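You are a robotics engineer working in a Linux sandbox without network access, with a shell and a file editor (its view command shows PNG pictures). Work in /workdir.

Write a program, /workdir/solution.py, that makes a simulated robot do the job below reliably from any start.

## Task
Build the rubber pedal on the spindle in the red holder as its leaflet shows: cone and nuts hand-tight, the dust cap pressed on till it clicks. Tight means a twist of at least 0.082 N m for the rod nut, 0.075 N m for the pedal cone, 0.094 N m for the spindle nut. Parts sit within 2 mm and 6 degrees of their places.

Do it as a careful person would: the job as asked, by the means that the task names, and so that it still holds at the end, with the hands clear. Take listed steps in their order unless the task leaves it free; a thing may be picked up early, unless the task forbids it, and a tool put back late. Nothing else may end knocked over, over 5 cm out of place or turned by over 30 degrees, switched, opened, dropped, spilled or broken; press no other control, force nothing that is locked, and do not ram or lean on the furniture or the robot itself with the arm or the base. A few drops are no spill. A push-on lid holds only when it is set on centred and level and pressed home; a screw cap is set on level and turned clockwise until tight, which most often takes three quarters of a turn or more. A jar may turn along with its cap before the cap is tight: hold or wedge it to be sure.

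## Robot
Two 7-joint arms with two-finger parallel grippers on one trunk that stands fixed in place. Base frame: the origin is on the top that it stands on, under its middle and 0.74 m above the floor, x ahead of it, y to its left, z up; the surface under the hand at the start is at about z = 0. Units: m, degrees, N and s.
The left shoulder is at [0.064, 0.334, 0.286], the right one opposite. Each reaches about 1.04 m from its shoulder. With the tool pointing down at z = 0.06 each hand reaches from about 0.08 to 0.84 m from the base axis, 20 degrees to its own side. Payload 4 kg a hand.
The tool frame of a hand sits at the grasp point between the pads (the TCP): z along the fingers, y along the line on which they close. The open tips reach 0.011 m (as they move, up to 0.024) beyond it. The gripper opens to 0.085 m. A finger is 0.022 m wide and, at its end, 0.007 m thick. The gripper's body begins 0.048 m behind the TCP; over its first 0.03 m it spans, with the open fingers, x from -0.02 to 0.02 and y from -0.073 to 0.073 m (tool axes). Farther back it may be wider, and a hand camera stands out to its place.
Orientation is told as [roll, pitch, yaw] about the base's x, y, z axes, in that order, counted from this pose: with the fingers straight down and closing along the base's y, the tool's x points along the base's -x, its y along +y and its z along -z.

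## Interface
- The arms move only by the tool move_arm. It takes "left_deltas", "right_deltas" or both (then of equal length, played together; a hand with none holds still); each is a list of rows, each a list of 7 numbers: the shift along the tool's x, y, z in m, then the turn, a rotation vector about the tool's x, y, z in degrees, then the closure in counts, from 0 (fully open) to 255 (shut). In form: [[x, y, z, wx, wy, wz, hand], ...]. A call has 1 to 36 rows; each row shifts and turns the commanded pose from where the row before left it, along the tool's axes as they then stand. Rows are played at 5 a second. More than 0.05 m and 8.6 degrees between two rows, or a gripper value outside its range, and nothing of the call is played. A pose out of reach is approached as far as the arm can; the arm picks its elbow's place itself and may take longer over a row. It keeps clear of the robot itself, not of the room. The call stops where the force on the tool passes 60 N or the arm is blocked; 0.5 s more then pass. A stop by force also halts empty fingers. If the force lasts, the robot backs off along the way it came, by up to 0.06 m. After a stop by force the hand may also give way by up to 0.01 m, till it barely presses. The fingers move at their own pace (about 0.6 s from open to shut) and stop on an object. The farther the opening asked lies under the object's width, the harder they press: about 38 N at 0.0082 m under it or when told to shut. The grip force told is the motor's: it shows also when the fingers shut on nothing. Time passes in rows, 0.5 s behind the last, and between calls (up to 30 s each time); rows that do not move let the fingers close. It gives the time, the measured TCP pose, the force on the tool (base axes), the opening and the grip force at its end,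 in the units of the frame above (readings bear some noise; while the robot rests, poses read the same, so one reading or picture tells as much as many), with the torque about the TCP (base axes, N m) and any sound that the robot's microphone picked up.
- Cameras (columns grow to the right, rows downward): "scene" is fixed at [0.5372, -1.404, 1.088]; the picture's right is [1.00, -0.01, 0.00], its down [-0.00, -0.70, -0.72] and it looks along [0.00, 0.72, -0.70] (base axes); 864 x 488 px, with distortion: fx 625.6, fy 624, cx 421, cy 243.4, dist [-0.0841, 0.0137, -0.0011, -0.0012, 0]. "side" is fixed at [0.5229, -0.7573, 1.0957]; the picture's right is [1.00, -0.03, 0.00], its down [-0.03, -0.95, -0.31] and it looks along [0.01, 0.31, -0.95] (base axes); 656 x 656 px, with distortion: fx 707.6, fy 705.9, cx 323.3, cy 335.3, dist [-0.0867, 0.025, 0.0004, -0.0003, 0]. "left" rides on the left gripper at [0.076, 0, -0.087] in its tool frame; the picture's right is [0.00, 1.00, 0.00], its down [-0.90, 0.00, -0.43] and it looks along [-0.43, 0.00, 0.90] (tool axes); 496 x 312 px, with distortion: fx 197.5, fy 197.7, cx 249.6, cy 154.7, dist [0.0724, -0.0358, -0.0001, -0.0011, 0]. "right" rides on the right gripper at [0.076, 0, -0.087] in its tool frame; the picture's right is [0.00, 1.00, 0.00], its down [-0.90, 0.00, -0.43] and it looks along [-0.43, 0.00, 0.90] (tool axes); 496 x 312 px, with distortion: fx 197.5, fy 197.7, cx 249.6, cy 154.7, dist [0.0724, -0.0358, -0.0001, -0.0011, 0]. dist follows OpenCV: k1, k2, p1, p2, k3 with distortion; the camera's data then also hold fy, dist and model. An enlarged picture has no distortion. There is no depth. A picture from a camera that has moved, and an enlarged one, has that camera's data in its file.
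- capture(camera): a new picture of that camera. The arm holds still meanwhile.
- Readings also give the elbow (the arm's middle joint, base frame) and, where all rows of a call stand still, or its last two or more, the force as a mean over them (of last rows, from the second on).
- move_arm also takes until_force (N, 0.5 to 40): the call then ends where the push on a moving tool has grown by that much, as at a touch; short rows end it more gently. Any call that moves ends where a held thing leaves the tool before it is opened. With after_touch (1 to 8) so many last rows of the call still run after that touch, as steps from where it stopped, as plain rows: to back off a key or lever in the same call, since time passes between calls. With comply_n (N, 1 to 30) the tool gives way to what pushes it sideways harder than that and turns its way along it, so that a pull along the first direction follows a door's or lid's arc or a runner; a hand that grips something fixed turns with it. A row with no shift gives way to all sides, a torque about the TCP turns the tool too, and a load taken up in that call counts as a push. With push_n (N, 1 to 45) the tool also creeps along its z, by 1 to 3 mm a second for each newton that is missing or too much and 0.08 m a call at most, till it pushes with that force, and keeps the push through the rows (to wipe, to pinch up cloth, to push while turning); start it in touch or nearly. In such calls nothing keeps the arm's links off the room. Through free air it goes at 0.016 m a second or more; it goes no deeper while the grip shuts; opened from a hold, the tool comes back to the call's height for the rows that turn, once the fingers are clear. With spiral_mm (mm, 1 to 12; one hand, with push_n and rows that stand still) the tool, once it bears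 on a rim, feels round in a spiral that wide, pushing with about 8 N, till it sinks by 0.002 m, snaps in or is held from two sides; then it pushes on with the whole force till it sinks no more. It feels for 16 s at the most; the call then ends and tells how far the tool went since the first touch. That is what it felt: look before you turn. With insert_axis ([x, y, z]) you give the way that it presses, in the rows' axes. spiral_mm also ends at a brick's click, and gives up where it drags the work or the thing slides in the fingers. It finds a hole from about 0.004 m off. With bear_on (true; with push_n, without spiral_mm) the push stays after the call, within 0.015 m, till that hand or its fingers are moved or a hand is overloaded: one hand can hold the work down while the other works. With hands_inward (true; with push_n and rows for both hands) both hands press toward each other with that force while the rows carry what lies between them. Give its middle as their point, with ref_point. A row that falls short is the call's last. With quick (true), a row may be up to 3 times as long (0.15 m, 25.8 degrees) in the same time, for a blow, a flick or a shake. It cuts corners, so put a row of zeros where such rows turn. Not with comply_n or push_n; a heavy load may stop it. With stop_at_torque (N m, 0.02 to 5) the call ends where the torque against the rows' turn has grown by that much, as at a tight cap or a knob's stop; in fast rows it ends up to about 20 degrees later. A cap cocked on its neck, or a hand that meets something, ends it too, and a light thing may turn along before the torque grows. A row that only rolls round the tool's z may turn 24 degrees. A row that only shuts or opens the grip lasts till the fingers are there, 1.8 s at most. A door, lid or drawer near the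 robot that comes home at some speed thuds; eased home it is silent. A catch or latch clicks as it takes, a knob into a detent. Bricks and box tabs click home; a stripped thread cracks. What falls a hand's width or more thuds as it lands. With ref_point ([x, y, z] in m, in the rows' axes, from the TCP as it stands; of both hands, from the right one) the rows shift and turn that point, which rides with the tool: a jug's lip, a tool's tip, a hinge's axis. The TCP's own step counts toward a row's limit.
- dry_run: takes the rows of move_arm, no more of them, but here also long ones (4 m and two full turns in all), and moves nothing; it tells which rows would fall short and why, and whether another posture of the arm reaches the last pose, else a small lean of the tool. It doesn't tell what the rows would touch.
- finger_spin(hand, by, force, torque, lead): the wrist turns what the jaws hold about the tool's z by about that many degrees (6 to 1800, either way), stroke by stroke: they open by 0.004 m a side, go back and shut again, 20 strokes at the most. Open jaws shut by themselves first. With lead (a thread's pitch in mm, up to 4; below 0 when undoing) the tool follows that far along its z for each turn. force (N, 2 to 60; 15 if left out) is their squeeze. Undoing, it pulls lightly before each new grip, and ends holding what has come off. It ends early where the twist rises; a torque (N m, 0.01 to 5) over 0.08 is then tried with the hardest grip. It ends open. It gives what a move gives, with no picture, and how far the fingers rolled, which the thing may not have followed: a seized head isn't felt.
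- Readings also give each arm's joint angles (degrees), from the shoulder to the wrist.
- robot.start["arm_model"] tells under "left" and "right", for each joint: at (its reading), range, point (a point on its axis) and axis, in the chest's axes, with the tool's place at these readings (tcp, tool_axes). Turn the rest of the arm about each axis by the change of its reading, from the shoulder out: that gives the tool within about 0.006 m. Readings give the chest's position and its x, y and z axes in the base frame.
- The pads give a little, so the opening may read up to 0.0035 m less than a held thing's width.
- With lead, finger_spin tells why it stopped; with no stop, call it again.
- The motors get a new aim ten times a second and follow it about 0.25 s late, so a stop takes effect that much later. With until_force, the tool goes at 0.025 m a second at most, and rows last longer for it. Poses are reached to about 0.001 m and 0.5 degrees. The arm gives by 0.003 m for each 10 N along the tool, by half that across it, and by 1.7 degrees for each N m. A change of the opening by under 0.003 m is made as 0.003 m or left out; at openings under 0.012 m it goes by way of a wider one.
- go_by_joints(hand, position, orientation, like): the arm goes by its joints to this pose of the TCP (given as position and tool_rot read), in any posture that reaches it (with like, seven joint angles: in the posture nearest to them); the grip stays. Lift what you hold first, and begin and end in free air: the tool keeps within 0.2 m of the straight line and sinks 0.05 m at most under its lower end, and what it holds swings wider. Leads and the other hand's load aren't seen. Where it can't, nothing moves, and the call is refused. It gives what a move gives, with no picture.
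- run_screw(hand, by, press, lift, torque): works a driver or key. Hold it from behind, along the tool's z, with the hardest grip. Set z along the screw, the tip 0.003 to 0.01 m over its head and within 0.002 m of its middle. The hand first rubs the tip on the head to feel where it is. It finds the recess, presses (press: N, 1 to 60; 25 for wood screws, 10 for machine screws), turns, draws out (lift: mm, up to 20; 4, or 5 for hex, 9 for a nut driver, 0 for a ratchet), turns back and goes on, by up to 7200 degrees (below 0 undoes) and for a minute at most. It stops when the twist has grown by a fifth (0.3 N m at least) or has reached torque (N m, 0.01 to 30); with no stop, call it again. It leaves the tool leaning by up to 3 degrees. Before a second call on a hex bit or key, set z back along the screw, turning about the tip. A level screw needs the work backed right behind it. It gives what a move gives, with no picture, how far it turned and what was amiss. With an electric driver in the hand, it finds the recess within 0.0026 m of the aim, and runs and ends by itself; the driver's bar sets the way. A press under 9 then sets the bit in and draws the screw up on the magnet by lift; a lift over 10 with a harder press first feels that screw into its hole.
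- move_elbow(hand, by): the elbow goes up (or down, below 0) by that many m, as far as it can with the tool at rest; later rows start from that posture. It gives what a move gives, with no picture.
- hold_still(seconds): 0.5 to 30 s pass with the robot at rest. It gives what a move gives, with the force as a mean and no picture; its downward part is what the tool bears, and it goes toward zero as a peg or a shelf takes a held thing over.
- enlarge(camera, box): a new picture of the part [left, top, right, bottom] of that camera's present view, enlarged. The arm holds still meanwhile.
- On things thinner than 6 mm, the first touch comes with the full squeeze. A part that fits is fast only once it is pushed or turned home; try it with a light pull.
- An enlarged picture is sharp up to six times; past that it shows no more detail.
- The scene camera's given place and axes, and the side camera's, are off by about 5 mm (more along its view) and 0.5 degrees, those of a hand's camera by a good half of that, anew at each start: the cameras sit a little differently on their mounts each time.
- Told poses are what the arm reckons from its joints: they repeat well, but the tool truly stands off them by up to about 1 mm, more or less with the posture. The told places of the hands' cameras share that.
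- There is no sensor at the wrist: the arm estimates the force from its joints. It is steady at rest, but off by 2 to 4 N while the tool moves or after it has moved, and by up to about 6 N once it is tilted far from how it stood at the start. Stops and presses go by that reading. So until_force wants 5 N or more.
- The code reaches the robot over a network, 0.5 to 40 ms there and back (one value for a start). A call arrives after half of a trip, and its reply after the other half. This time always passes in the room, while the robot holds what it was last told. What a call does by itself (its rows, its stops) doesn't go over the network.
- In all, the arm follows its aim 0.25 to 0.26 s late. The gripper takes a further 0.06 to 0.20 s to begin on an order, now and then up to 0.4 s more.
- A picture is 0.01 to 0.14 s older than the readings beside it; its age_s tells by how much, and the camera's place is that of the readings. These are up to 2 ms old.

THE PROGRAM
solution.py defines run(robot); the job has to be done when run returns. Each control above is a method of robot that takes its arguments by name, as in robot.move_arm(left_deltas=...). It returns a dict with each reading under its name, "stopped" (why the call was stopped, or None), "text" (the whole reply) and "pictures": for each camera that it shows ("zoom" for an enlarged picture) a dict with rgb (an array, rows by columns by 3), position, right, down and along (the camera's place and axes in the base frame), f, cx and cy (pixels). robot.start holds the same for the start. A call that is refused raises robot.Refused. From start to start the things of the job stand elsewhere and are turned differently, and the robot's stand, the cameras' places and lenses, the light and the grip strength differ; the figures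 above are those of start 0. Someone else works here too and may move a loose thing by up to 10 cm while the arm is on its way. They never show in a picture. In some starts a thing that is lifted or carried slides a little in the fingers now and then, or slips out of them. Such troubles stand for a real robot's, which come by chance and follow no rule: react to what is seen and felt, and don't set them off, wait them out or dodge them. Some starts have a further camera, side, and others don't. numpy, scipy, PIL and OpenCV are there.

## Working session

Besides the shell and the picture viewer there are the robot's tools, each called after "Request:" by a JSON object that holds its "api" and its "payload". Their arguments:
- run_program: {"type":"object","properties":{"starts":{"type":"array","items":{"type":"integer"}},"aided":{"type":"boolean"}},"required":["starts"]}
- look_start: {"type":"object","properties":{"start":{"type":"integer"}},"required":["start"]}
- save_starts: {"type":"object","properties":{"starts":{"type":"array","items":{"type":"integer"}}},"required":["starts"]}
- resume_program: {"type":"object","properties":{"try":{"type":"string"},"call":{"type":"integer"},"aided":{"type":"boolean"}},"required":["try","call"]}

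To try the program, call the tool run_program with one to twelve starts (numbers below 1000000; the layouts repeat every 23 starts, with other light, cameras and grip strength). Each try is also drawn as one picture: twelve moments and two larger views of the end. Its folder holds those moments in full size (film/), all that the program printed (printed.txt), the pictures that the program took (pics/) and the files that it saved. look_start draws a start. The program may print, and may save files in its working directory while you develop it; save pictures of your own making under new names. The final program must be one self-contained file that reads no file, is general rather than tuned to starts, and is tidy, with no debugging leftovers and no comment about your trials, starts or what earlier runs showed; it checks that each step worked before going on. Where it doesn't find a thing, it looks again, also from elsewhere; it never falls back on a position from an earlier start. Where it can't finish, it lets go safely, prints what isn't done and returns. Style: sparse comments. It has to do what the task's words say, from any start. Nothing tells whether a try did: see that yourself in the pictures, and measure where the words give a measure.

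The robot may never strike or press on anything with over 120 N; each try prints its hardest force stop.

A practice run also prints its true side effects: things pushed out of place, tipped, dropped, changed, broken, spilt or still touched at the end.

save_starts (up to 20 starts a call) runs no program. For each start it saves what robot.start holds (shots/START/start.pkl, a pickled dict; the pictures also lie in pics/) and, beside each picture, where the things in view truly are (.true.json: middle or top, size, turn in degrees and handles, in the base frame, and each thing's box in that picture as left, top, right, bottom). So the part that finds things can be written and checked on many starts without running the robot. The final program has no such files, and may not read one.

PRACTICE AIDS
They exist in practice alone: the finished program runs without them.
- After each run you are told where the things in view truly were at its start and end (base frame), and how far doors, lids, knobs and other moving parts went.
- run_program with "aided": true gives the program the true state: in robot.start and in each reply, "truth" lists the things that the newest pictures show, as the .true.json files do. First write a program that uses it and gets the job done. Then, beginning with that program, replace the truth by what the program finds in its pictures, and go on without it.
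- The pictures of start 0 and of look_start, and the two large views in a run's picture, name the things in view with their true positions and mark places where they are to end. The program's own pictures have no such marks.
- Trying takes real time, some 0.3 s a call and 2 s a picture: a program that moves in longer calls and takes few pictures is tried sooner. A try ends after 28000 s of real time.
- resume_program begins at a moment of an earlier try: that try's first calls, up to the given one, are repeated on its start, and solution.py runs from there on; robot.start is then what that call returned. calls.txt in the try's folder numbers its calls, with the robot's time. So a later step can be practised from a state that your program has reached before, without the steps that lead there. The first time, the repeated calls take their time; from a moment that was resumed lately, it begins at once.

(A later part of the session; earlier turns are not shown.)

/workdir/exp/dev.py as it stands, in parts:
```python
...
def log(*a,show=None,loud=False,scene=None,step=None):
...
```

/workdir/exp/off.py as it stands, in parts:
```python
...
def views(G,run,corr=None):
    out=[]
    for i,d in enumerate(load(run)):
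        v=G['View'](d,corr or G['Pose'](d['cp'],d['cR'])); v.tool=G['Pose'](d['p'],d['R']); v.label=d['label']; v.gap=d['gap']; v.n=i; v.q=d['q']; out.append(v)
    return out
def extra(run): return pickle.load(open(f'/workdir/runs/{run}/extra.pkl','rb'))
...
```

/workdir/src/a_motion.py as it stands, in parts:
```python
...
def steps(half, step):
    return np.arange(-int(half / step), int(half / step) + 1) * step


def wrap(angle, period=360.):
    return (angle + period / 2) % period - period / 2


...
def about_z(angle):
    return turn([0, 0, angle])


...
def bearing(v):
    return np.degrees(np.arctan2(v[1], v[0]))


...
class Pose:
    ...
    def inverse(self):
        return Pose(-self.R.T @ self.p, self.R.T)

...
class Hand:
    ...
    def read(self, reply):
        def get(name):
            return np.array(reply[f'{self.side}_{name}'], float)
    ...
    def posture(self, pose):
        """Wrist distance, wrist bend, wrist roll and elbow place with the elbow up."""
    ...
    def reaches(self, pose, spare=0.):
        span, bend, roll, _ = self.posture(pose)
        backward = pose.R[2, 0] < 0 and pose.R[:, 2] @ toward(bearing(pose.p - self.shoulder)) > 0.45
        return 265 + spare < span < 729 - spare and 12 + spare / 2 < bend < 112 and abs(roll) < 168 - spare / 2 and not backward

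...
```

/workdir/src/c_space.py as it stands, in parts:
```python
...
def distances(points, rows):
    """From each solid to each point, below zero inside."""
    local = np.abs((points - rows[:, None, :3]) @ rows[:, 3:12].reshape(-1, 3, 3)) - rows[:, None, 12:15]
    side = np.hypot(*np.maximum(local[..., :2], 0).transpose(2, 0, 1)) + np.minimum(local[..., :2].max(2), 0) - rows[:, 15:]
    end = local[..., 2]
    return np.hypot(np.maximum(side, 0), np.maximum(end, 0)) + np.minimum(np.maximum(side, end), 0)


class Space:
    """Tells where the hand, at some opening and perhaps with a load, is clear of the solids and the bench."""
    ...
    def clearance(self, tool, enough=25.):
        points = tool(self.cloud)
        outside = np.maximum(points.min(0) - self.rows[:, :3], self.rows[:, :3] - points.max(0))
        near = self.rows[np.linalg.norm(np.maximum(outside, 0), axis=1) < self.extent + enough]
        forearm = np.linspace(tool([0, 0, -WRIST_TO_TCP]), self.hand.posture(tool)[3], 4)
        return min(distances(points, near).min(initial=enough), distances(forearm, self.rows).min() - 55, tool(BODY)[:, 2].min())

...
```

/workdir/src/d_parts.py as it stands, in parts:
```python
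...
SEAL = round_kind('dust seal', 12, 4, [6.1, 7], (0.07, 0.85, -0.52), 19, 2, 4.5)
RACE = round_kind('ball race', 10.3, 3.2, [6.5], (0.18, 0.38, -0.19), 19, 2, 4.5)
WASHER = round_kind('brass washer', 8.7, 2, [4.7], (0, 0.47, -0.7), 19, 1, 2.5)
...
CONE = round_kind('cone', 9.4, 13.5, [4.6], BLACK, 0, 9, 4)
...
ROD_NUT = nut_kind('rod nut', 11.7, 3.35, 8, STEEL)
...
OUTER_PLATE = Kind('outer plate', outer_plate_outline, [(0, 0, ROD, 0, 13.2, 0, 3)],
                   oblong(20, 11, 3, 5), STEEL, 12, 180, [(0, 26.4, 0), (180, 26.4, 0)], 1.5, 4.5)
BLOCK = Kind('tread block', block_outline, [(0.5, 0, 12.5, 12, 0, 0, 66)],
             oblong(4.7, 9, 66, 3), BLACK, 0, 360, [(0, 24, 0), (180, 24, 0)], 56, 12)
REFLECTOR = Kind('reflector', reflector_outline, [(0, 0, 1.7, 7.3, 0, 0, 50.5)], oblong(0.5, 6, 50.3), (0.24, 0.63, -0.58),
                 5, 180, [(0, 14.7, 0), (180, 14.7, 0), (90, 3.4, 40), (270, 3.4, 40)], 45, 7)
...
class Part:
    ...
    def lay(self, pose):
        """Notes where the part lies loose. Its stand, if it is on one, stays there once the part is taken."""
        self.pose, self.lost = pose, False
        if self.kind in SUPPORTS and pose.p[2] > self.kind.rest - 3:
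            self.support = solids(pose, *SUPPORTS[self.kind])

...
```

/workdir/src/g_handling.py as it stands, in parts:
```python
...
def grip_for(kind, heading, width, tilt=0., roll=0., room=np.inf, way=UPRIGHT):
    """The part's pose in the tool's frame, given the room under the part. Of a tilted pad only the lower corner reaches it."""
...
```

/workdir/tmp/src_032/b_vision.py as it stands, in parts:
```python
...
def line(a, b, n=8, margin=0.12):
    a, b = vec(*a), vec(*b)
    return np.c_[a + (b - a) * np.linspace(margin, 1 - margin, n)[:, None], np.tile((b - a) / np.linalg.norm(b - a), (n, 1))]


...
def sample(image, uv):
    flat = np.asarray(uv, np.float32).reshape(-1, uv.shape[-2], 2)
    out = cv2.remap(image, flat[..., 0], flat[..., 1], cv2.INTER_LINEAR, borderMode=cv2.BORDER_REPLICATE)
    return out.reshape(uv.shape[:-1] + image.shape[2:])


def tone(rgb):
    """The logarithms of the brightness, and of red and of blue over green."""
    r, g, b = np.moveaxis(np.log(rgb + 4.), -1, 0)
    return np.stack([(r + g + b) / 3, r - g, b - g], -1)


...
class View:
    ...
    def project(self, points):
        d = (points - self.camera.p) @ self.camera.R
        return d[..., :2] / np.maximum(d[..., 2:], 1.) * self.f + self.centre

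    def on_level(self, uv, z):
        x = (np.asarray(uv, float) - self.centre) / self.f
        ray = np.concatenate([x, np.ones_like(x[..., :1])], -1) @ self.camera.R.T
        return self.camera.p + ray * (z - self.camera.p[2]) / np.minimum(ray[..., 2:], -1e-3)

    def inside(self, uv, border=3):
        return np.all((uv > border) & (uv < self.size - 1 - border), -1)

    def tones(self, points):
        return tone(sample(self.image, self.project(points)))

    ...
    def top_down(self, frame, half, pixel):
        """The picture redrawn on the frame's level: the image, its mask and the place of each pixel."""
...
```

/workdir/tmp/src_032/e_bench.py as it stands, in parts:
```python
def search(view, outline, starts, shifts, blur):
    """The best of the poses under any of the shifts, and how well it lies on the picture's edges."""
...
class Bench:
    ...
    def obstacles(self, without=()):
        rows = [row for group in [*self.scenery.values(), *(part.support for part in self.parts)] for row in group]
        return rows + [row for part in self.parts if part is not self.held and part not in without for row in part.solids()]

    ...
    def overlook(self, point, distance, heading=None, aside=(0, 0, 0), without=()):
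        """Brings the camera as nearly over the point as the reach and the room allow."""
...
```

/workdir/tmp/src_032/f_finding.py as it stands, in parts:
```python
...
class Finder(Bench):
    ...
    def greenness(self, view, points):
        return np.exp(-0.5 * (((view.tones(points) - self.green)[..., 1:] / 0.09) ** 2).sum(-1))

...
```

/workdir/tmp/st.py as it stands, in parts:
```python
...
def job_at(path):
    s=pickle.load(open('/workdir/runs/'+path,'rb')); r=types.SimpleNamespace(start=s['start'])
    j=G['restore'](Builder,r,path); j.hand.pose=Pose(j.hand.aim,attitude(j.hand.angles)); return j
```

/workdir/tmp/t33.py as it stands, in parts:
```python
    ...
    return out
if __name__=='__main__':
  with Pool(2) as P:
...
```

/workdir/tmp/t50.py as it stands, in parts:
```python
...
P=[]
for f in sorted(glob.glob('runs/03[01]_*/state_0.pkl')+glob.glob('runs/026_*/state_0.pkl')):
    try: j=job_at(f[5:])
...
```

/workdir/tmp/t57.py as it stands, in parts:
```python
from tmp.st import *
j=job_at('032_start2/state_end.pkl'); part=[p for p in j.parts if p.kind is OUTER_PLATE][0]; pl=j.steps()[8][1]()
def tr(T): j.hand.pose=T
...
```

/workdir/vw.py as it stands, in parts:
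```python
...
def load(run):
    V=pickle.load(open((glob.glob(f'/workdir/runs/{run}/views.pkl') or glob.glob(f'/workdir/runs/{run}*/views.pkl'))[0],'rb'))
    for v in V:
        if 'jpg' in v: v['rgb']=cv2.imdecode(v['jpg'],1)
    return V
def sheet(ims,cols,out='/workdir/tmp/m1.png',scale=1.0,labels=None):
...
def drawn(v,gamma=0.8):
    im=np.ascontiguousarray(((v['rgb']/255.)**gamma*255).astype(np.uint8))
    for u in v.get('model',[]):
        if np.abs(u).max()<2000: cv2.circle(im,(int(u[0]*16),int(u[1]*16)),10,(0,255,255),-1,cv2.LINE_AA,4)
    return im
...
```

```bash
cd /workdir && awk '/STEP 8/,/STEP 13/' runs/033_start13/log.txt | grep -v "inspect2\|SAVED\|likeness\|spin\|held" | cut -c1-150 | tail -62; grep -h "WORLD race cup" runs/0[23]*/log.txt | grep " 11[0-9]\.\]" | cut -c1-120
```

```text
[475] at [-0.11 -0.32  0.15]
[477] STOPPED move_arm stopped in row 4 (right hand): the torque grew by the amount asked; the commanded pose is now the measured one
[477] tighten 0.14 stopped in row 4 (right hand): the torque grew by the amount asked; the commanded pose is now the measured one [-6.81 -0.    0.1 ] 
[484] inspect rod nut [-1.09 -0.24 -1.31] -6.24 0.68 #129
[485]   WORLD rod nut [ 637. -298.  114.] holder [-28.4  -0.2 114.1] yaw -171.00 tilt 0
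[485] === STEP 11 race cup
[488] sight race cup [ 882.66 -442.98   -0.01] -30.28 1.00 0.68 #131
[488] grip race cup 18.15 [-5.28 20.    0.  ] 25.20 room 19.60 slant 20.00
[491] hover [ 0.36 -0.17  0.02] 0.70 #132
[491] both [ 882.7  -442.99   -0.14] -30.28 0.68
[493] at [ 0.24 -0.13  0.35]
[494] gap 26.00 29.70 [-0.8  1.1  0.6]
[497] seat [-5.   20.08  0.02] 2
[498] HEARD thud
[498] DROP race cup [224.4   53.3  163.78] travel 1
[500] TROUBLE 11 induced drop
[501]   WORLD race cup [ 864. -436.    5.] holder [229.7  62.8   5.1] yaw 54.00 tilt 0
[526] found race cup Kind 11 [ 863.07 -435.68   -0.13] -7.69 0.94
[528] sight race cup [ 863.09 -435.8    -0.13] -7.69 1.00 0.67 #138
[528] grip race cup 17.96 [-7.69 20.   -0.  ] 25.20 room 17.01 slant 20.00
[531] hover [ 0.41  0.08 -0.02] 0.80 #139
[531] both [ 863.16 -435.75   -0.91] -7.69 0.82
[532] at [ 0.8  -0.01 -1.33]
[533] gap 25.50 29.40 [-0.6  1.4  1.4]
[536] seat [-15.1   20.29   0.09] 0
[538] target [-0.15 -0.16 -0.02] 0.00 1.00 #142
[542] settled [ 0.14  0.13 36.79]
[543] sink 133.50 -> [ -0.26  -0.12 133.76] [-0.4  0.9  1.3] None
[544] sink 111.00 -> [ -0.76  -0.32 110.76] [-0.3  1.2  2.9] None
[545] sink 105.00 -> [  0.75  -0.28 108.78] [-1.5  1.5  6.7] None
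[552] inspect race cup [-0.96  1.27  0.35] -0.00 0.58 #145
[553]   WORLD race cup [ 657. -318.  114.] holder [ -0.1  -0.2 114.1] yaw 47.00 tilt 8
[553] === STEP 12 ball race
[555] sight ball race [ 386.93 -287.43   18.86] 44.77 0.63 0.35 #147
[555] grip ball race 29.22 [ 9.77  0.   -0.  ] 20.60 room 8.17 slant 0.00
[558] hover [ 0.67  0.56 -0.08] 0.74 #148
[558] both [ 387.06 -286.99   17.85] 44.77 0.70
[561] at [0.32 0.17 0.17]
[562] gap 21.10 29.00 [-1.   2.1  0.6]
[565] seat [-4.78  0.    0.32] 12
[566] HEARD thud
[566] DROP ball race [-119.69  -95.94  133.87] travel 1
[568] TROUBLE 12 induced drop
[569]   WORLD pedal ball race [ 490. -286.    2.] holder [-140.8  -95.7    2.1] yaw 40.00 tilt 180
[594] found ball race Kind 3.20 [ 488.75 -285.77   -0.13] 3.92 0.79
[596] sight ball race [ 489.54 -285.56   -0.18] 3.92 0.74 0.54 #154
[596] grip ball race 18.34 [ 8.92 -0.    0.  ] 20.60 room 25.00 slant 0.00
[599] hover [ 0.13 -0.01 -0.03] 0.76 #155
[599] both [ 489.55 -285.58   -0.39] 3.92 0.75
[600] at [ 0.07 -0.17 -0.08]
[601] STOPPED move_arm stopped in row 8 (right hand): the force on the tool changed by as much as was asked; the commanded pose now lies on the row's 
[601] touch [-0.24 -0.12  0.72] [-1.6  1.   1.9] -0.03
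[602] gap 21.10 29.30 [ 0.4 -0.3  3. ]
[605] seat [4.87 0.05 0.31] 9
[607] target [-0.28  0.04 -0.06] 0.00 0.88 #158
[612] settled [-0.3   0.14 32.23]
[613] sink 133.50 -> [ -0.68  -0.42 134.08] [-1.2  1.3  2.1] None
[614] sink 125.70 -> [ -0.28  -0.32 125.68] [-2.4  0.6  1.3] None
[615] sink 121.70 -> [ -0.48  -0.08 121.28] [-2.4  0.6  2.5] None
[622] inspect ball race [-0.57  0.85  0.13] -0.00 0.62 #161
[623]   WORLD pedal ball race [ 657. -317.  116.] holder [ -0.8   0.5 116.1] yaw 38.00 tilt 172
[623] === STEP 13 cone
[539]   WORLD race cup [ 658. -318.  112.] holder [ -0.1  -0.5 111.9] yaw 39.00 tilt 0
[500]   WORLD race cup [ 657. -318.  114.] holder [ -0.4  -0.2 114.6] yaw -171.00 tilt 10
[585]   WORLD race cup [ 658. -318.  112.] holder [  0.3   0.5 112.6] yaw 153.00 tilt 0
[488]   WORLD race cup [ 658. -319.  112.] holder [  0.2  -1.  111.5] yaw -143.00 tilt 0
[568]   WORLD race cup [ 658. -389.  112.] holder [ -0.2   1.1 112.5] yaw -42.00 tilt 0
[501]   WORLD race cup [ 658. -389.  115.] holder [  0.6  -0.5 115.2] yaw -57.00 tilt 14
[512]   WORLD race cup [ 657. -318.  112.] holder [ -0.9  -0.5 112.3] yaw -170.00 tilt 0
[543]   WORLD race cup [ 657. -318.  112.] holder [ -0.1  -0.2 112.5] yaw 34.00 tilt 0
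[509]   WORLD race cup [ 658. -319.  112.] holder [  0.6  -0.1 112.3] yaw 159.00 tilt 0
[514]   WORLD race cup [ 658. -319.  112.] holder [  1.1   0.5 112.8] yaw 95.00 tilt 0
[559]   WORLD race cup [ 657. -318.  114.] holder [ -1.5  -0.7 115.5] yaw -26.00 tilt 9
[588]   WORLD race cup [ 658. -318.  112.] holder [ -0.8   0.  113.5] yaw -26.00 tilt 0
[590]   WORLD race cup [ 657. -318.  112.] holder [  0.   -0.1 112.3] yaw -96.00 tilt 0
[525]   WORLD race cup [ 657. -319.  114.] holder [  0.2  -2.2 114.2] yaw -18.00 tilt 9
[616]   WORLD race cup [ 658. -319.  112.] holder [  0.9  -1.5 112.2] yaw -38.00 tilt 0
[517]   WORLD race cup [ 657. -389.  112.] holder [ -0.8   0.2 112.9] yaw -12.00 tilt 1
[553]   WORLD race cup [ 657. -318.  114.] holder [ -0.1  -0.2 114.1] yaw 47.00 tilt 8
[545]   WORLD race cup [ 657. -318.  112.] holder [ -0.8   0.1 112.3] yaw -154.00 tilt 0
```

```bash
cd /workdir && cat > tmp/mv.py <<'EOF'
# mv.py cols scale run:i,j,k run:i ...
import sys
from vw import *
ims=[];lab=[]
for a in sys.argv[3:]:
    r,idx=a.split(':'); V=load(r)
    for i in eval('['+idx+']'): ims.append(drawn(V[i]) if 'raw' not in sys.argv[1] else drawn({'rgb':V[i]['rgb']})); lab.append(f"{r[-7:]} {i} {V[i]['label']}")
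sheet(ims,int(sys.argv[1].replace('raw','')),scale=float(sys.argv[2]),labels=lab)
EOF
./py tmp/mv.py 4raw 0.6 033_start4:163,164,170,171 033_start17:25,26,32,33 033_start13:170,154,147,138
```

```text
(no output)
```

View /workdir/tmp/m1.png

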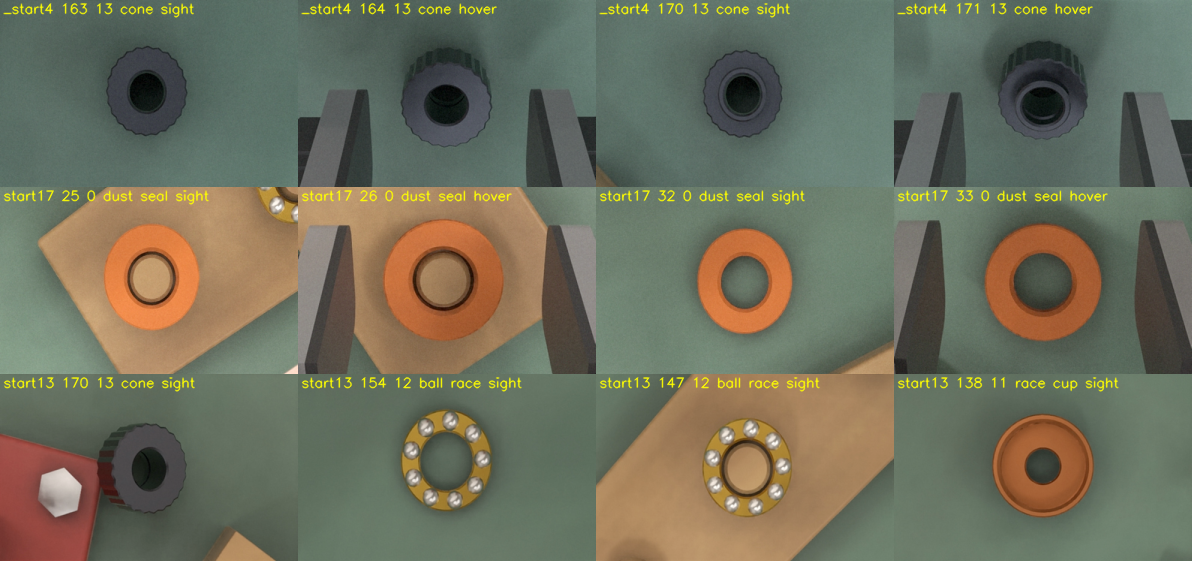

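```bash
cd /workdir && cat > tmp/t59.py <<'EOF'
import pickle,glob,re,numpy as np
for d in sorted(glob.glob('runs/02[6-9]_*')+glob.glob('runs/03*')):
    try: T=pickle.load(open(d+'/extra.pkl','rb'))['truth']
    except Exception as e: continue
    c=[t for t in T.get('race cup',[]) if t[1][2]>0.1 and t[1][2]<0.117]
    if not c: continue
    L=open(d+'/log.txt').read(); m=re.search(r'STEP 11.*?STEP 12',L,re.S)
    s=re.findall(r'sink 10[5-9]\.\d+ -> (\[.*?\])',m.group(0)) if m else ''
    seq=[]; 
    for t in c:
        k=(round(t[1][2]*1000),t[3])
        if not seq or seq[-1]!=k: seq.append(k)
    ins=re.findall(r'inspect (?:outer plate|race cup|inner plate) (\[.*?\])',L)
    print(d[5:],seq,s,ins)
EOF
./py tmp/t59.py | sed 's/  */ /g'
```

```text
026_start1 [(112, 0)] [] ['[ 0.38 -0.17 -0.57]', '[0.04 0.01 0.03]', '[ 0.63 0.09 -0.09]']
026_start11 [(114, 10), (112, 0)] [] ['[-0.06 -0.1 -0.83]', '[-0.51 0.19 -0.04]', '[-1.34 -0.4 1.55]']
026_start3 [(112, 0)] [] ['[-0.15 0.1 -0.54]', '[-0.05 -0.47 0.11]', '[ 0.21 -0.4 0.04]']
026_start6 [(112, 0)] [] ['[-0.34 0.34 -1.2 ]', '[-0.2 0.55 -0.11]', '[ 0.14 0.17 -0.4 ]']
026_start8 [(115, 14), (115, 12), (113, 0)] [] ['[-0.53 0.36 -0.17]', '[ 0.58 -0.16 0.35]', '[ 1.57 -0.32 3.04]']
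030_start12 [(112, 0)] ['[ 0.04 0.3 107.29]'] ['[-0.37 0.01 -1.13]', '[-0.7 -0.01 1.09]', '[ 0.1 -0.17 -0.23]']
030_start13 [(112, 0)] ['[ 0.49 0.2 107.84]'] ['[ 0.29 0.12 -0.79]', '[-0.52 0.14 -0. ]', '[-0.78 0.38 -0.09]']
030_start16 [(112, 0)] ['[ 0.35 -0.23 107.21]'] ['[-0.5 0.14 -0.67]', '[-0.32 -0.46 0.25]', '[ 0.27 -0.68 -0.04]']
030_start17 [(112, 0)] ['[ 0.43 -0.65 109.99]', '[ 0.9 -0.35 109.59]'] ['[ 0.48 0.12 -1.13]', '[-0.77 -0.03 0.11]', '[-0.04 -0.47 -0.43]']
030_start18 [(114, 9), (112, 0)] ['[ 0.12 -0.36 110.17]', '[ 0.22 -0.26 110.17]'] ['[-0.06 0.72 -0.77]', '[-0.03 0.24 0.41]', '[-0.24 0.85 1.26]']
030_start19 [(112, 0)] ['[ 0.1 -0.58 107.3 ]'] ['[-0.63 0.37 -0.15]', '[-0.31 0.1 0.31]', '[-0.22 -0.34 -0.02]']
030_start5 [(114, 9), (114, 10), (112, 0)] ['[ -0.28 0.07 108.97]', '[ -0.18 0.32 108.87]'] ['[ 0.06 -0.17 -0.58]', '[ 0.24 -0.14 0.1 ]', '[ 0.74 -1.65 0.39]']
030_start6 [(112, 1), (112, 0)] ['[ 0.34 0.25 109.12]'] ['[ 0.26 0.54 -1.06]', '[-0.37 0.28 -0.14]', '[-0.56 0.02 -0.03]']
033_start13 [(114, 8)] ['[ 0.75 -0.28 108.78]'] ['[ 0.24 0.21 -0.89]', '[-0.32 0.41 0.45]', '[-0.96 1.27 0.35]']
033_start4 [(112, 0), (112, 1), (112, 0), (112, 1)] ['[ -0.39 0.14 106.81]', '[ 0.31 0.04 106.91]'] ['[ 0.67 -0.02 -1.02]', '[-0.03 0.1 -0.22]', '[-0.24 0.46 -0.28]']
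```

```bash
cd /workdir && for r in 0 2 8; do grep -A22 "DROP tread" runs/033_start$r/log.txt | tail -23 | grep -v "inspect2\|likeness" | cut -c1-150 | head -21; echo; done; grep -A16 "DROP rod" runs/033_start3/log.txt | cut -c1-150
```

```text
[319] DROP tread block [-173.94   84.28  111.85] travel 1
[321] TROUBLE 4 induced drop
[322]   WORLD tread block [ 584. -115.   13.] holder [-246.4  141.1   13.1] yaw -3.00 tilt 90
[347] found tread block Fallen 24.50 [ 584.25 -115.72   -0.11] 87.17 0.78
[349] sight tread block [ 584.44 -115.86   -0.07] 87.06 0.78 0.74 #86
[351] end 0.11 #87
[351] end 0.07 #87
[351] end 0.12 #87
[351] end 0.17 #87
[353] end 0.05 #88
[353] end 0.02 #88
[353] end 0.04 #88
[353] end 0.03 #88
[353] drag [-35.23 -35.48   0.  ] [-22.26  -0.     0.  ]
[356] STOPPED move_arm stopped in row 19 (right hand): the force on the tool changed by as much as was asked; the commanded pose now lies on the row's
[356] drag touch [-0.04 -0.34  0.25] [-1.6 -1.2  1. ]
[357] dragged [ 0.46  0.26 -2.65] [ 1.4 -0.3 -0.7]
[360] sight tread block [ 536.85 -109.54   -0.08] 86.68 0.17 0.24 #89
[382] found tread block Fallen 24.50 [ 562.79 -115.6    -0.11] 86.93 0.71
[384] sight tread block [ 562.85 -115.51   -0.15] 86.80 0.41 0.89 #93
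[386] end 0.15 #94

[476] DROP tread block [-180.85  106.49  103.32] travel 1
[478] TROUBLE 5 induced drop
[479]   WORLD tread block [ 651. -137.   13.] holder [-133.   123.6   13.2] yaw 155.00 tilt 90
[504] found tread block Fallen 24.50 [ 650.34 -136.47   -0.16] 159.28 0.54
[506] sight tread block [ 651.46 -137.19   -0.19] 158.59 0.66 0.82 #116
[508] end 0.05 #117
[508] end 0.02 #117
[508] end 0.03 #117
[508] end 0.01 #117
[510] end 0.12 #118
[510] end 0.01 #118
[510] end 0.71 #118
[510] end 0.02 #118
[510] drag [ 28.58 -41.02   0.  ] [18.54 -0.    0.  ]
[513] STOPPED move_arm stopped in row 19 (right hand): the force on the tool changed by as much as was asked; the commanded pose now lies on the row's
[513] drag touch [ 0.04 -0.01  0.07] [-0.5  0.6  3.3]
[514] dragged [ 1.12 -0.67 -2.13] [1.2 0.1 0.5]
[517] sight tread block [ 639.2  -191.8    -0.19] 158.59 0.00 0.19 #119
[539] found tread block Fallen 24.50 [ 652.83 -138.09   -0.17] 158.16 0.59
[541] sight tread block [ 652.06 -138.44   -0.16] 158.52 0.48 0.83 #123
[543] end 0.46 #124

[316] DROP tread block [-136.41  -84.88  138.48] travel 1
[318] TROUBLE 4 induced drop
[319]   WORLD tread block [ 423. -325.   13.] holder [-210.9 -121.5   13. ] yaw -13.00 tilt 90
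[344] found tread block Fallen 24.50 [ 423.27 -324.47   -0.01] 135.70 0.67
[346] sight tread block [ 423.03 -323.9    -0.02] 136.02 0.69 0.88 #86
[348] end 0.07 #87
[348] end 0.01 #87
[348] end 0.56 #87
[348] end 0.02 #87
[351] end 0.10 #88
[351] end 0.02 #88
[351] end 0.08 #88
[351] end 0.02 #88
[351] grip tread block 52.38 [-43.98   0.    -0.  ] 24.50 room 18.99 slant 90.00
[354] hover [-0.43  0.04 -0.07] 0.37 #89
[354] both [ 422.83 -323.98   -0.15] 135.93 0.41
[358] at [-0.76 -0.35  0.52]
[359] gap 23.90 28.90 [0.7 0.3 0.4]
[360] held [ 0.11 -0.21  0.  ] [0.01 0.11 0.31] 0.51 23.90 | true [ 0.01  0.7  -0.68] tilt 90 dyaw 59.5 #90
[362] held [ 0.01 -0.04  0.05] [-0.01  0.08  0.04] 0.51 23.90 | true [ 0.48  0.25 -0.24] tilt 90 dyaw 69.2 #91
[362] TROUBLE 4 there is no room to set the tread block down

[862] DROP rod nut [-28.22  -0.61 129.54] travel 1
[864] TROUBLE 10 induced drop
[865]   WORLD rod nut [ 594. -288.    4.] holder [-67.  -24.7   4. ] yaw 75.00 tilt 0
[873] inspect rod nut [ 0.09  0.08 -2.96] 0.04 0.23 #196
[873] inspect2 #197
[873] likeness 0.99
[877] inspect rod nut [-0.31  0.35 -1.32] 17.81 0.27 #198
[877] inspect2 #199
[877] likeness 0.96
[881] inspect rod nut [0.29 0.27 5.58] -29.87 0.18 #200
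[881] inspect2 #201
[881] likeness 0.99
[903] found rod nut Kind 8 [ 595.23 -287.98    0.05] 15.19 0.91
[905] sight rod nut [ 594.71 -288.42    0.05] 15.14 0.64 0.94 #205
[905] grip rod nut 106.67 [-44.86  40.     0.  ] 13.22 room 1.38 slant 40.00
[906] TROUBLE 10 there is no free way for the hand
[912] sight rod nut [ 594.51 -288.62    0.04] 14.86 0.73 0.97 #206
```

```bash
cd /workdir && cat > tmp/t60.py <<'EOF'
from tmp.st import *
FALLEN=G['FALLEN']
for run,st,p,yaw in (('033_start2',5,[651.46,-137.19,-0.19],158.59),('033_start0',4,[584.44,-115.86,-0.07],87.06)):
    j=job_at(f'{run}/state_{st}.pkl'); part=min((q for q in j.parts if q.kind is BLOCK and not q.fitted),key=lambda p:np.linalg.norm(p.pose.p-j.hand.shoulder))
    part.kind=FALLEN[2]; part.lay(Pose(p,about_z(yaw)))
    def tr(T): j.hand.pose=T
    j.travel=tr; j.hand.gap=85; j.overlook(part.top,185,without=[part])
    print(run,j.holder.inverse()(part.pose.p),wrap(yaw-j.holder.yaw),[j.holder.inverse()(np.array(r[:3])).round() for r in j.scenery['leaflet'][:2]])
    for way in part.kind.ways:
      for h in (0,180):
        for tilt in (-40,-20,0,20,40):
            g=grip_for(part.kind,h,24.5,tilt,0,0,way); T=part.pose@g.inverse(); sp=Space(j.hand,j.obstacles([part]),35.5)
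            rows=sp.rows; D=distances(T(sp.cloud),rows); d=D.min(1); print(h,tilt,j.hand.reaches(T,3),np.round(j.hand.posture(T)[:3]),round(sp.clearance(T),1),j.holder.inverse()(rows[d.argmin(),:3]).round(),rows[d.argmin(),12:],sp.cloud[D[d.argmin()].argmin()].round())
EOF
./py tmp/t60.py
```

```text
033_start2 [-132.5   123.8    -0.03] -156.54291290630135 [array([ -5., 230., 130.]), array([ -5., 289., 103.])]
0 -40 False [469.  33.  44.] 14.0 [ -5. 230. 130.] [211.   4. 150.   0.] [ 6. 25. 23.]
0 -20 True [526.  31. 106.] 12.8 [ -5. 230. 130.] [211.   4. 150.   0.] [-11.  25.  23.]
0 0 True [606.  54. 139.] 9.5 [ -5. 230. 130.] [211.   4. 150.   0.] [-11.  25.  23.]
0 20 True [693.  87. 147.] 4.6 [ -5. 230. 130.] [211.   4. 150.   0.] [-20.  49. -27.]
0 40 False [772. 122. 142.] -3.7 [ -5. 230. 130.] [211.   4. 150.   0.] [-12.  61. -59.]
180 -40 False [772. 122. -38.] -10.9 [ -5. 259.  51.] [211.    45.    51.15   0.  ] [  82.  -50. -141.]
180 -20 True [693.  87. -33.] 4.6 [ -5. 230. 130.] [211.   4. 150.   0.] [ 20. -49. -27.]
180 0 True [606.  54. -41.] 9.5 [ -5. 230. 130.] [211.   4. 150.   0.] [ 11. -25.  23.]
180 20 True [526.  31. -74.] 12.8 [ -5. 230. 130.] [211.   4. 150.   0.] [ 11. -25.  23.]
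180 40 True [ 469.   33. -136.] 14.0 [ -5. 230. 130.] [211.   4. 150.   0.] [ -6. -25.  23.]
0 -40 False [495.  31.  51.] -2.2 [ -5. 230. 130.] [211.   4. 150.   0.] [11. 25. 23.]
0 -20 True [557.  34. 114.] -3.0 [ -5. 230. 130.] [211.   4. 150.   0.] [-11.  25.  23.]
0 0 True [641.  60. 141.] -3.6 [ -5. 230. 130.] [211.   4. 150.   0.] [-11.  22.  23.]
0 20 False [731. 103. 146.] -3.9 [ -5. 230. 130.] [211.   4. 150.   0.] [-10.  49. -34.]
0 40 False [812. 123. 144.] -9.9 [ -5. 244.  25.] [211.   60.   25.2   0. ] [-20.  49. -27.]
180 -40 False [812. 123. -36.] -25.4 [ -5. 259.  51.] [211.    45.    51.15   0.  ] [  82.  -50. -126.]
180 -20 False [731. 103. -34.] -3.9 [ -5. 230. 130.] [211.   4. 150.   0.] [ 10. -49. -34.]
180 0 True [641.  60. -39.] -3.6 [ -5. 230. 130.] [211.   4. 150.   0.] [ 11. -22.  23.]
180 20 True [557.  34. -66.] -3.0 [ -5. 230. 130.] [211.   4. 150.   0.] [ 11. -25.  23.]
180 40 True [ 495.   31. -129.] -2.2 [ -5. 230. 130.] [211.   4. 150.   0.] [-11. -25.  23.]
033_start0 [-245.43  140.81    0.04] 132.26185004824958 [array([-15., 210., 130.]), array([-15., 269., 103.])]
0 -40 True [698.  96.  43.] -32.3 [-15. 534. 600.] [900. 200. 600.   0.] [  31.   46. -290.]
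0 -20 True [638.  71.  46.] 0.0 [-15. 239.  51.] [211.    45.    51.15   0.  ] [-12.  61. -59.]
0 0 True [579.  50.  62.] -3.6 [-15. 210. 130.] [211.   4. 150.   0.] [-12.  68. -76.]
0 20 True [535.  40.  96.] -4.4 [-15. 224.  25.] [211.   60.   25.2   0. ] [-10.  43. -20.]
0 40 True [514.  47. 132.] -5.4 [-15. 224.  25.] [211.   60.   25.2   0. ] [  0.  43. -20.]
180 -40 True [514.  47. -48.] -5.4 [-15. 224.  25.] [211.   60.   25.2   0. ] [  0. -43. -20.]
180 -20 True [535.  40. -84.] -4.4 [-15. 224.  25.] [211.   60.   25.2   0. ] [ 10. -43. -20.]
180 0 True [ 579.   50. -118.] -3.6 [-15. 210. 130.] [211.   4. 150.   0.] [ 12. -68. -76.]
180 20 True [ 638.   71. -134.] 0.0 [-15. 239.  51.] [211.    45.    51.15   0.  ] [ 12. -61. -59.]
180 40 True [ 698.   96. -137.] -32.3 [-15. 534. 600.] [900. 200. 600.   0.] [ -31.  -46. -290.]
0 -40 True [668.  88.  41.] -8.6 [-15. 224.  25.] [211.   60.   25.2   0. ] [ 10.  43. -20.]
0 -20 True [612.  66.  47.] -6.5 [-15. 224.  25.] [211.   60.   25.2   0. ] [ 20.  43. -20.]
0 0 True [559.  47.  66.] -3.9 [-15. 210. 130.] [211.   4. 150.   0.] [14. 25.  1.]
0 20 True [523.  40. 102.] -3.8 [-15. 210. 130.] [211.   4. 150.   0.] [ 6. 22. 20.]
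0 40 True [511.  49. 135.] -3.9 [-15. 210. 130.] [211.   4. 150.   0.] [-6. 25. 20.]
180 -40 True [511.  49. -45.] -3.9 [-15. 210. 130.] [211.   4. 150.   0.] [  6. -25.  20.]
180 -20 True [523.  40. -78.] -3.8 [-15. 210. 130.] [211.   4. 150.   0.] [ -6. -22.  20.]
180 0 True [ 559.   47. -114.] -3.9 [-15. 210. 130.] [211.   4. 150.   0.] [-14. -25.   1.]
180 20 True [ 612.   66. -133.] -6.5 [-15. 224.  25.] [211.   60.   25.2   0. ] [-20. -43. -20.]
180 40 True [ 668.   88. -139.] -8.6 [-15. 224.  25.] [211.   60.   25.2   0. ] [-10. -43. -20.]
```

```bash
cd /workdir && cat exp/off.py; cat > tmp/t61.py <<'EOF'
from tmp.st import *
import sys
CASES={1:(ROD_NUT,[-37.6,-35.1,12]),4:(WASHER,[-166.7,-139.5,11.3]),7:(OUTER_PLATE,[51.8,110,6.4]),13:(CONE,[66.3,36.6,9]),16:(RACE,[-241.9,-175.1,20.6]),17:(RACE,None),9:(BLOCK,None),12:(OUTER_PLATE,[-44.8,-127.8,8])}
def case(s):
    run=f'033_start{s}'; j=job_at(run+'/state_end.pkl'); V=[v for v in views(G,run) if v.f==620]
    first=[v for v in V if v.label=='pano']; later=[v for v in V if v.label!='pano']
    last=later[-1].label; pairs=[]
    for a in first:
        m=[b for b in later if b.label==last and np.linalg.norm(a.camera.p-b.camera.p)<8]
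        if m: pairs.append((a,m[0]))
    kind,t=CASES[s]
    s0=job_at(run+'/state_0.pkl')
    c=[p for p,q in zip(j.parts,s0.parts) if p.kind.upright is kind and not p.fitted]
    part=max(c,key=lambda p:np.linalg.norm(p.pose.p-s0.parts[j.parts.index(p)].pose.p)); part.lost=True
    return j,pairs,t,s0
if __name__=='__main__':
  for s in CASES:
    j,pairs,t,s0=case(s); print(s,len(pairs),[round(np.linalg.norm(a.camera.p-b.camera.p),1) for a,b in pairs])
EOF
./py tmp/t61.py
```

```text
# offline helpers
import pickle, sys, numpy as np, cv2
sys.path.insert(0,'/workdir')
from vw import sheet,load
def source(*names):
    return ''.join(open(f'/workdir/src/{n}.py').read() for n in names)
np.set_printoptions(suppress=True,precision=2,linewidth=200)
def views(G,run,corr=None):
    out=[]
    for i,d in enumerate(load(run)):
        v=G['View'](d,corr or G['Pose'](d['cp'],d['cR'])); v.tool=G['Pose'](d['p'],d['R']); v.label=d['label']; v.gap=d['gap']; v.n=i; v.q=d['q']; out.append(v)
    return out
def extra(run): return pickle.load(open(f'/workdir/runs/{run}/extra.pkl','rb'))
def draw(v,*models,scale=1):
    im=cv2.resize(v.rgb,None,fx=scale,fy=scale,interpolation=cv2.INTER_CUBIC)
    for m,c in zip(models,[(0,255,0),(0,200,255),(255,0,255),(255,255,0)]*3):
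        for u in v.project(m[:,:3]):
            u=(u+0.5)*scale-0.5
            if np.all(np.abs(u)<5000): cv2.circle(im,(int(u[0]*16),int(u[1]*16)),14,c,-1,cv2.LINE_AA,4)
    return im
1 7 [np.float64(1.1), np.float64(2.0), np.float64(1.1), np.float64(1.1), np.float64(1.9), np.float64(1.9), np.float64(1.7)]
4 0 []
7 7 [np.float64(1.0), np.float64(0.7), np.float64(1.3), np.float64(1.0), np.float64(1.7), np.float64(1.4), np.float64(2.0)]
13 7 [np.float64(2.6), np.float64(2.0), np.float64(1.7), np.float64(1.7), np.float64(0.7), np.float64(2.2), np.float64(1.3)]
16 7 [np.float64(0.8), np.float64(2.1), np.float64(0.7), np.float64(1.3), np.float64(2.0), np.float64(2.2), np.float64(1.3)]
17 7 [np.float64(2.4), np.float64(1.4), np.float64(1.1), np.float64(1.0), np.float64(0.6), np.float64(2.1), np.float64(1.5)]
9 7 [np.float64(1.0), np.float64(0.9), np.float64(2.0), np.float64(1.3), np.float64(1.7), np.float64(1.2), np.float64(1.8)]
12 7 [np.float64(1.1), np.float64(1.8), np.float64(0.9), np.float64(1.6), np.float64(1.4), np.float64(1.2), np.float64(2.6)]
```

```bash
cd /workdir && cat > tmp/t62.py <<'EOF'
from tmp.t61 import *
def news(j,before,now):
    uv=np.dstack(np.meshgrid(*map(np.arange,now.size)))
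    places=now.on_level(uv,j.holder.p[2])
    old,new=before.tones(places),tone(now.image)
    box=np.ones((5,5))
    off=np.maximum(np.maximum(cv2.erode(old,box)-new,new-cv2.dilate(old,box)),0)
    changed=np.clip(np.linalg.norm(off/[0.3,0.09,0.09],axis=2),0,1)**2*(1-j.greenness(now,places))
    known=np.zeros(changed.shape,np.uint8)
    for part in j.parts:
        if not part.lost:
            uv=now.project(part.pose(part.kind.hull))
            if np.abs(uv).max()<5000: cv2.fillConvexPoly(known,cv2.convexHull(np.int32(uv)),1)
    return np.float32(changed),np.float32(1-cv2.dilate(known,np.ones((7,7))))
ims=[]
for s in (1,7,13,16,17,9,12):
    j,pairs,t,s0=case(s); t0=time.time()
    xs,ys=steps(480,3),np.arange(-330,200,3.)
    best=0
    maps=[(now,*news(j,a,now)) for a,now in pairs]
    S=[]
    for z in (3,11,19):
        P=j.holder(np.dstack([*np.meshgrid(xs,ys),np.full((len(ys),len(xs)),z)]))
        num=den=0
        for now,c,w in maps:
            uv=now.project(P); ins=now.inside(uv,8)*((P-now.camera.p)@now.camera.R[:,2]>0)
            num=num+ins*sample(cv2.GaussianBlur(c*w,(0,0),5),uv); den=den+ins*sample(cv2.GaussianBlur(w,(0,0),5),uv)
        S.append(num/(den+0.7))
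    S=np.array(S); M=S.max(0); pk=np.nonzero((M==cv2.dilate(M,np.ones((11,11))))&(M>0.05))
    L=sorted([(round(float(M[i,k]),2),int(xs[k]),int(ys[i]),(3,11,19)[S[:,i,k].argmax()]) for i,k in zip(*pk)],reverse=True)
    print(s,t,L[:9],round(time.time()-t0,1)); ims.append(np.uint8(np.clip(M[::-1]*400,0,255)))
    if s==int(sys.argv[1]): sheet([im for now,c,w in maps[:4] for im in (now.rgb,np.uint8(c*w*200+55*(1-w)))],2,scale=0.55,out='/workdir/tmp/m2.png')
sheet(ims,3,scale=1.3)
EOF
./py tmp/t62.py 16
```

```text
1 [-37.6, -35.1, 12] [(0.81, -36, -30, 11), (0.73, 288, 72, 11), (0.63, -312, 138, 3), (0.62, 102, 84, 11), (0.62, -210, -102, 19), (0.59, 150, 90, 11), (0.48, 0, 27, 3), (0.41, 18, -18, 3), (0.16, -315, 9, 3)] 1.3
7 [51.8, 110, 6.4] [(0.82, 168, -33, 19), (0.74, 264, 135, 11), (0.73, 33, 114, 11), (0.73, -33, -180, 3), (0.72, 294, 135, 11), (0.72, 75, 102, 3), (0.69, 207, -6, 19), (0.62, -51, -219, 3), (0.62, -240, -180, 19)] 1.5
13 [66.3, 36.6, 9] [(0.79, 231, -9, 3), (0.73, 153, -12, 19), (0.71, 63, 33, 19), (0.7, 258, 0, 11), (0.67, 0, 27, 3), (0.66, -294, -171, 19), (0.61, 75, -219, 3), (0.57, 105, 6, 19), (0.44, -21, -12, 11)] 1.4
16 [-241.9, -175.1, 20.6] [(0.61, -240, -174, 11), (0.6, -285, -177, 19), (0.18, 423, 63, 3), (0.18, 387, 57, 19), (0.15, 390, -27, 3), (0.15, 33, -9, 19), (0.14, 480, -12, 19), (0.14, 408, -21, 3), (0.13, 375, -60, 11)] 1.4
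17 None [(0.69, -228, -165, 19), (0.23, -186, -162, 11), (0.14, 135, 192, 11), (0.12, 318, -153, 3), (0.12, 171, 147, 19), (0.12, 30, -9, 19), (0.11, 177, 189, 3), (0.11, 138, 156, 3), (0.11, 93, 75, 11)] 1.2
9 None [(0.62, -273, -171, 19), (0.56, 48, 12, 3), (0.51, 0, 27, 3), (0.5, -18, -6, 11), (0.46, 9, -3, 3), (0.2, -189, -318, 19), (0.18, -234, -309, 3), (0.18, -273, -300, 3), (0.18, -321, -330, 19)] 1.3
12 [-44.8, -127.8, 8] [(0.84, 129, -51, 3), (0.84, -69, -75, 3), (0.82, 156, -57, 11), (0.8, -33, -72, 3), (0.78, -285, 144, 11), (0.73, -21, -150, 11), (0.66, -156, -165, 3), (0.63, 117, 108, 19), (0.6, -81, 138, 3)] 1.3
```

View /workdir/tmp/m2.png

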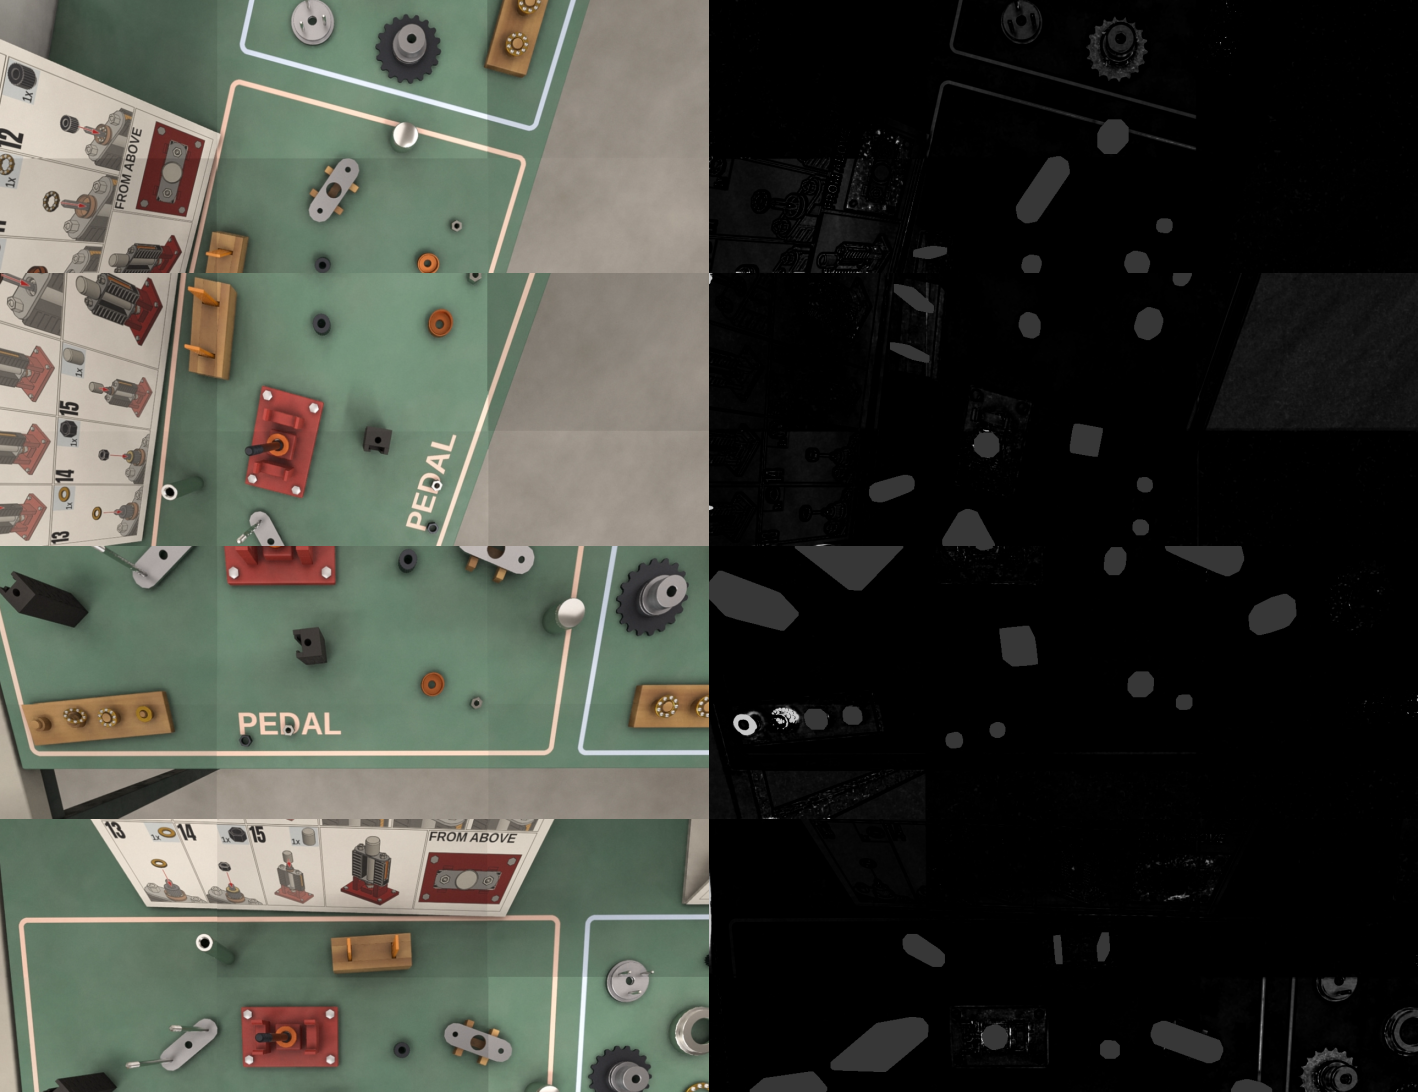

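```bash
cd /workdir && cat > tmp/t63.py <<'EOF'
from tmp.st import *
run='033_start16'; j=job_at(run+'/state_0.pkl'); V=[v for v in views(G,run) if v.f==620 and v.label=='pano']
rings=[p for p in j.parts if p.kind in (SEAL,RACE,WASHER)]; a,b=rings[0].pose.p,rings[-1].pose.p
refl=[p for p in j.parts if p.kind is REFLECTOR]; op=[p for p in j.parts if p.kind is OUTER_PLATE][0]
print(np.linalg.norm(a-b),np.linalg.norm(refl[0].pose.p-refl[1].pose.p))
ims=[]
for c,yaw,z in (((a+b)/2,bearing(b-a),10),((refl[0].pose.p+refl[1].pose.p)/2,refl[0].pose.yaw,22),(op.pose.p,op.pose.yaw,11.5),(j.holder.p,j.holder.yaw,8)):
    F=Pose([c[0],c[1],z],about_z(yaw))
    vs=sorted([v for v in V if v.inside(v.project(F([[-50,0,0],[50,0,0]]))).all()],key=lambda v:np.linalg.norm((v.camera.p-c)[:2]))[:2]
    for v in vs:
        im=np.ascontiguousarray(np.uint8(v.top_down(F,(100,35),0.28)[0]))
        for x in range(-100,101,10): cv2.line(im,(int((x+100)/0.28),0),(int((x+100)/0.28),12 if x%50 else 250),(0,0,255),1)
        for y in range(-30,31,10): cv2.line(im,(0,int((y+35)/0.28)),(715 if y in(-20,20) else 20,int((y+35)/0.28)),(0,0,255),1)
        ims.append(im)
sheet(ims,2)
EOF
./py tmp/t63.py; grep -A60 "DROP reflector" runs/033_start3/log.txt | grep -v "inspect2\|likeness\|held" | cut -c1-140 | head -34
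```

```text
125.71749125648977 50.113576738117956
[405] DROP reflector [ 35.48   0.83 147.71] travel 1
[407] TROUBLE 6 induced drop
[408]   WORLD pedal reflector [ 676. -338.  132.] holder [ 26.3  -1.5 132. ] yaw -44.00 tilt 11
[417] inspect reflector [-1.73  2.92  2.89] 0.58 0.68 #105
[421] inspect reflector [-2.32  2.7  10.67] 1.23 0.40 #107
[425] inspect reflector [-1.62  3.13 -0.36] 0.31 0.68 #109
[548] found reflector Kind 50.50 [ 821.41 -368.12    0.05] 135.73 0.42
[551] sight reflector [ 817.54 -366.91    0.05] 130.14 0.57 0.50 #128
[551] grip reflector 82.37 [-49.86  15.     0.  ] 14.70 room 4.60 slant 15.00
[555] hover [-1.11  0.59 -0.  ] 0.71 #129
[555] both [ 817.34 -366.87    0.06] 130.51 0.60
[558] at [-0.62 -0.47 -0.73]
[559] gap 14.70 32.60 [ 0.5 -0.8  0.8]
[562] seat [-45.32  14.9    0.  ] 15
[565] target [-0.43  0.82 -0.04] 0.38 0.70 #132
[571] settled [ 0.75  0.05 55.07]
[572] sink 105.30 -> [ 28.24 -28.51 109.45] [ 1.7 -1.  10.8] None
[574] seat [-45.89  14.84   0.13] 15
[577] target [-0.5   0.3  -0.05] 0.09 0.75 #136
[583] settled [ 0.75 -0.12 54.54]
[584] sink 105.30 -> [ 25.54 -27.79 106.08] [-0.6  0.   1.8] None
[586] sink 100 -> [ 24.74 -26.69  99.78] [-1.   0.5  2.4] None
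[587] foot [ 6.92 -0.17 58.83] 0.08
[589] STOPPED move_arm stopped in row 5 (right hand): the force on the tool changed by as much as was asked; the commanded pose now lies on 
[589] sink 75 -> [ 26.45 -28.43  92.66] [-0.4  0.8  2.9] stopped in row 5 (right hand): the force on the tool changed by as much as was aske
[590] STOPPED move_arm stopped in row 5 (right hand): the force on the tool changed by as much as was asked; the commanded pose now lies on 
[590] sink 75 -> [ 27.21 -27.32  91.46] [1.4 0.6 2.7] stopped in row 5 (right hand): the force on the tool changed by as much as was asked; 
[591] STOPPED move_arm stopped in row 8 (right hand): the force on the tool changed by as much as was asked; the commanded pose now lies on 
[591] sink 71 -> [ 27.17 -27.59  91.35] [ 0.4 -1.1  3. ] stopped in row 8 (right hand): the force on the tool changed by as much as was aske
[593] STOPPED move_arm stopped in row 10 (right hand): the force on the tool changed by as much as was asked; the commanded pose now lies on
[593] sink 71 -> [ 27.41 -27.44  90.97] [-0.1 -0.1  1.8] stopped in row 10 (right hand): the force on the tool changed by as much as was ask
[602] inspect reflector [ 0.77 -0.88 -1.87] 1.33 0.89 #140
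[603]   WORLD pedal reflector [ 564. -357.    2.] holder [-39.  -94.5   2. ] yaw -50.00 tilt 90
[603]   WORLD pedal reflector [ 684. -346.   81.] holder [37.6 -1.5 81. ] yaw -44.00 tilt 0
```

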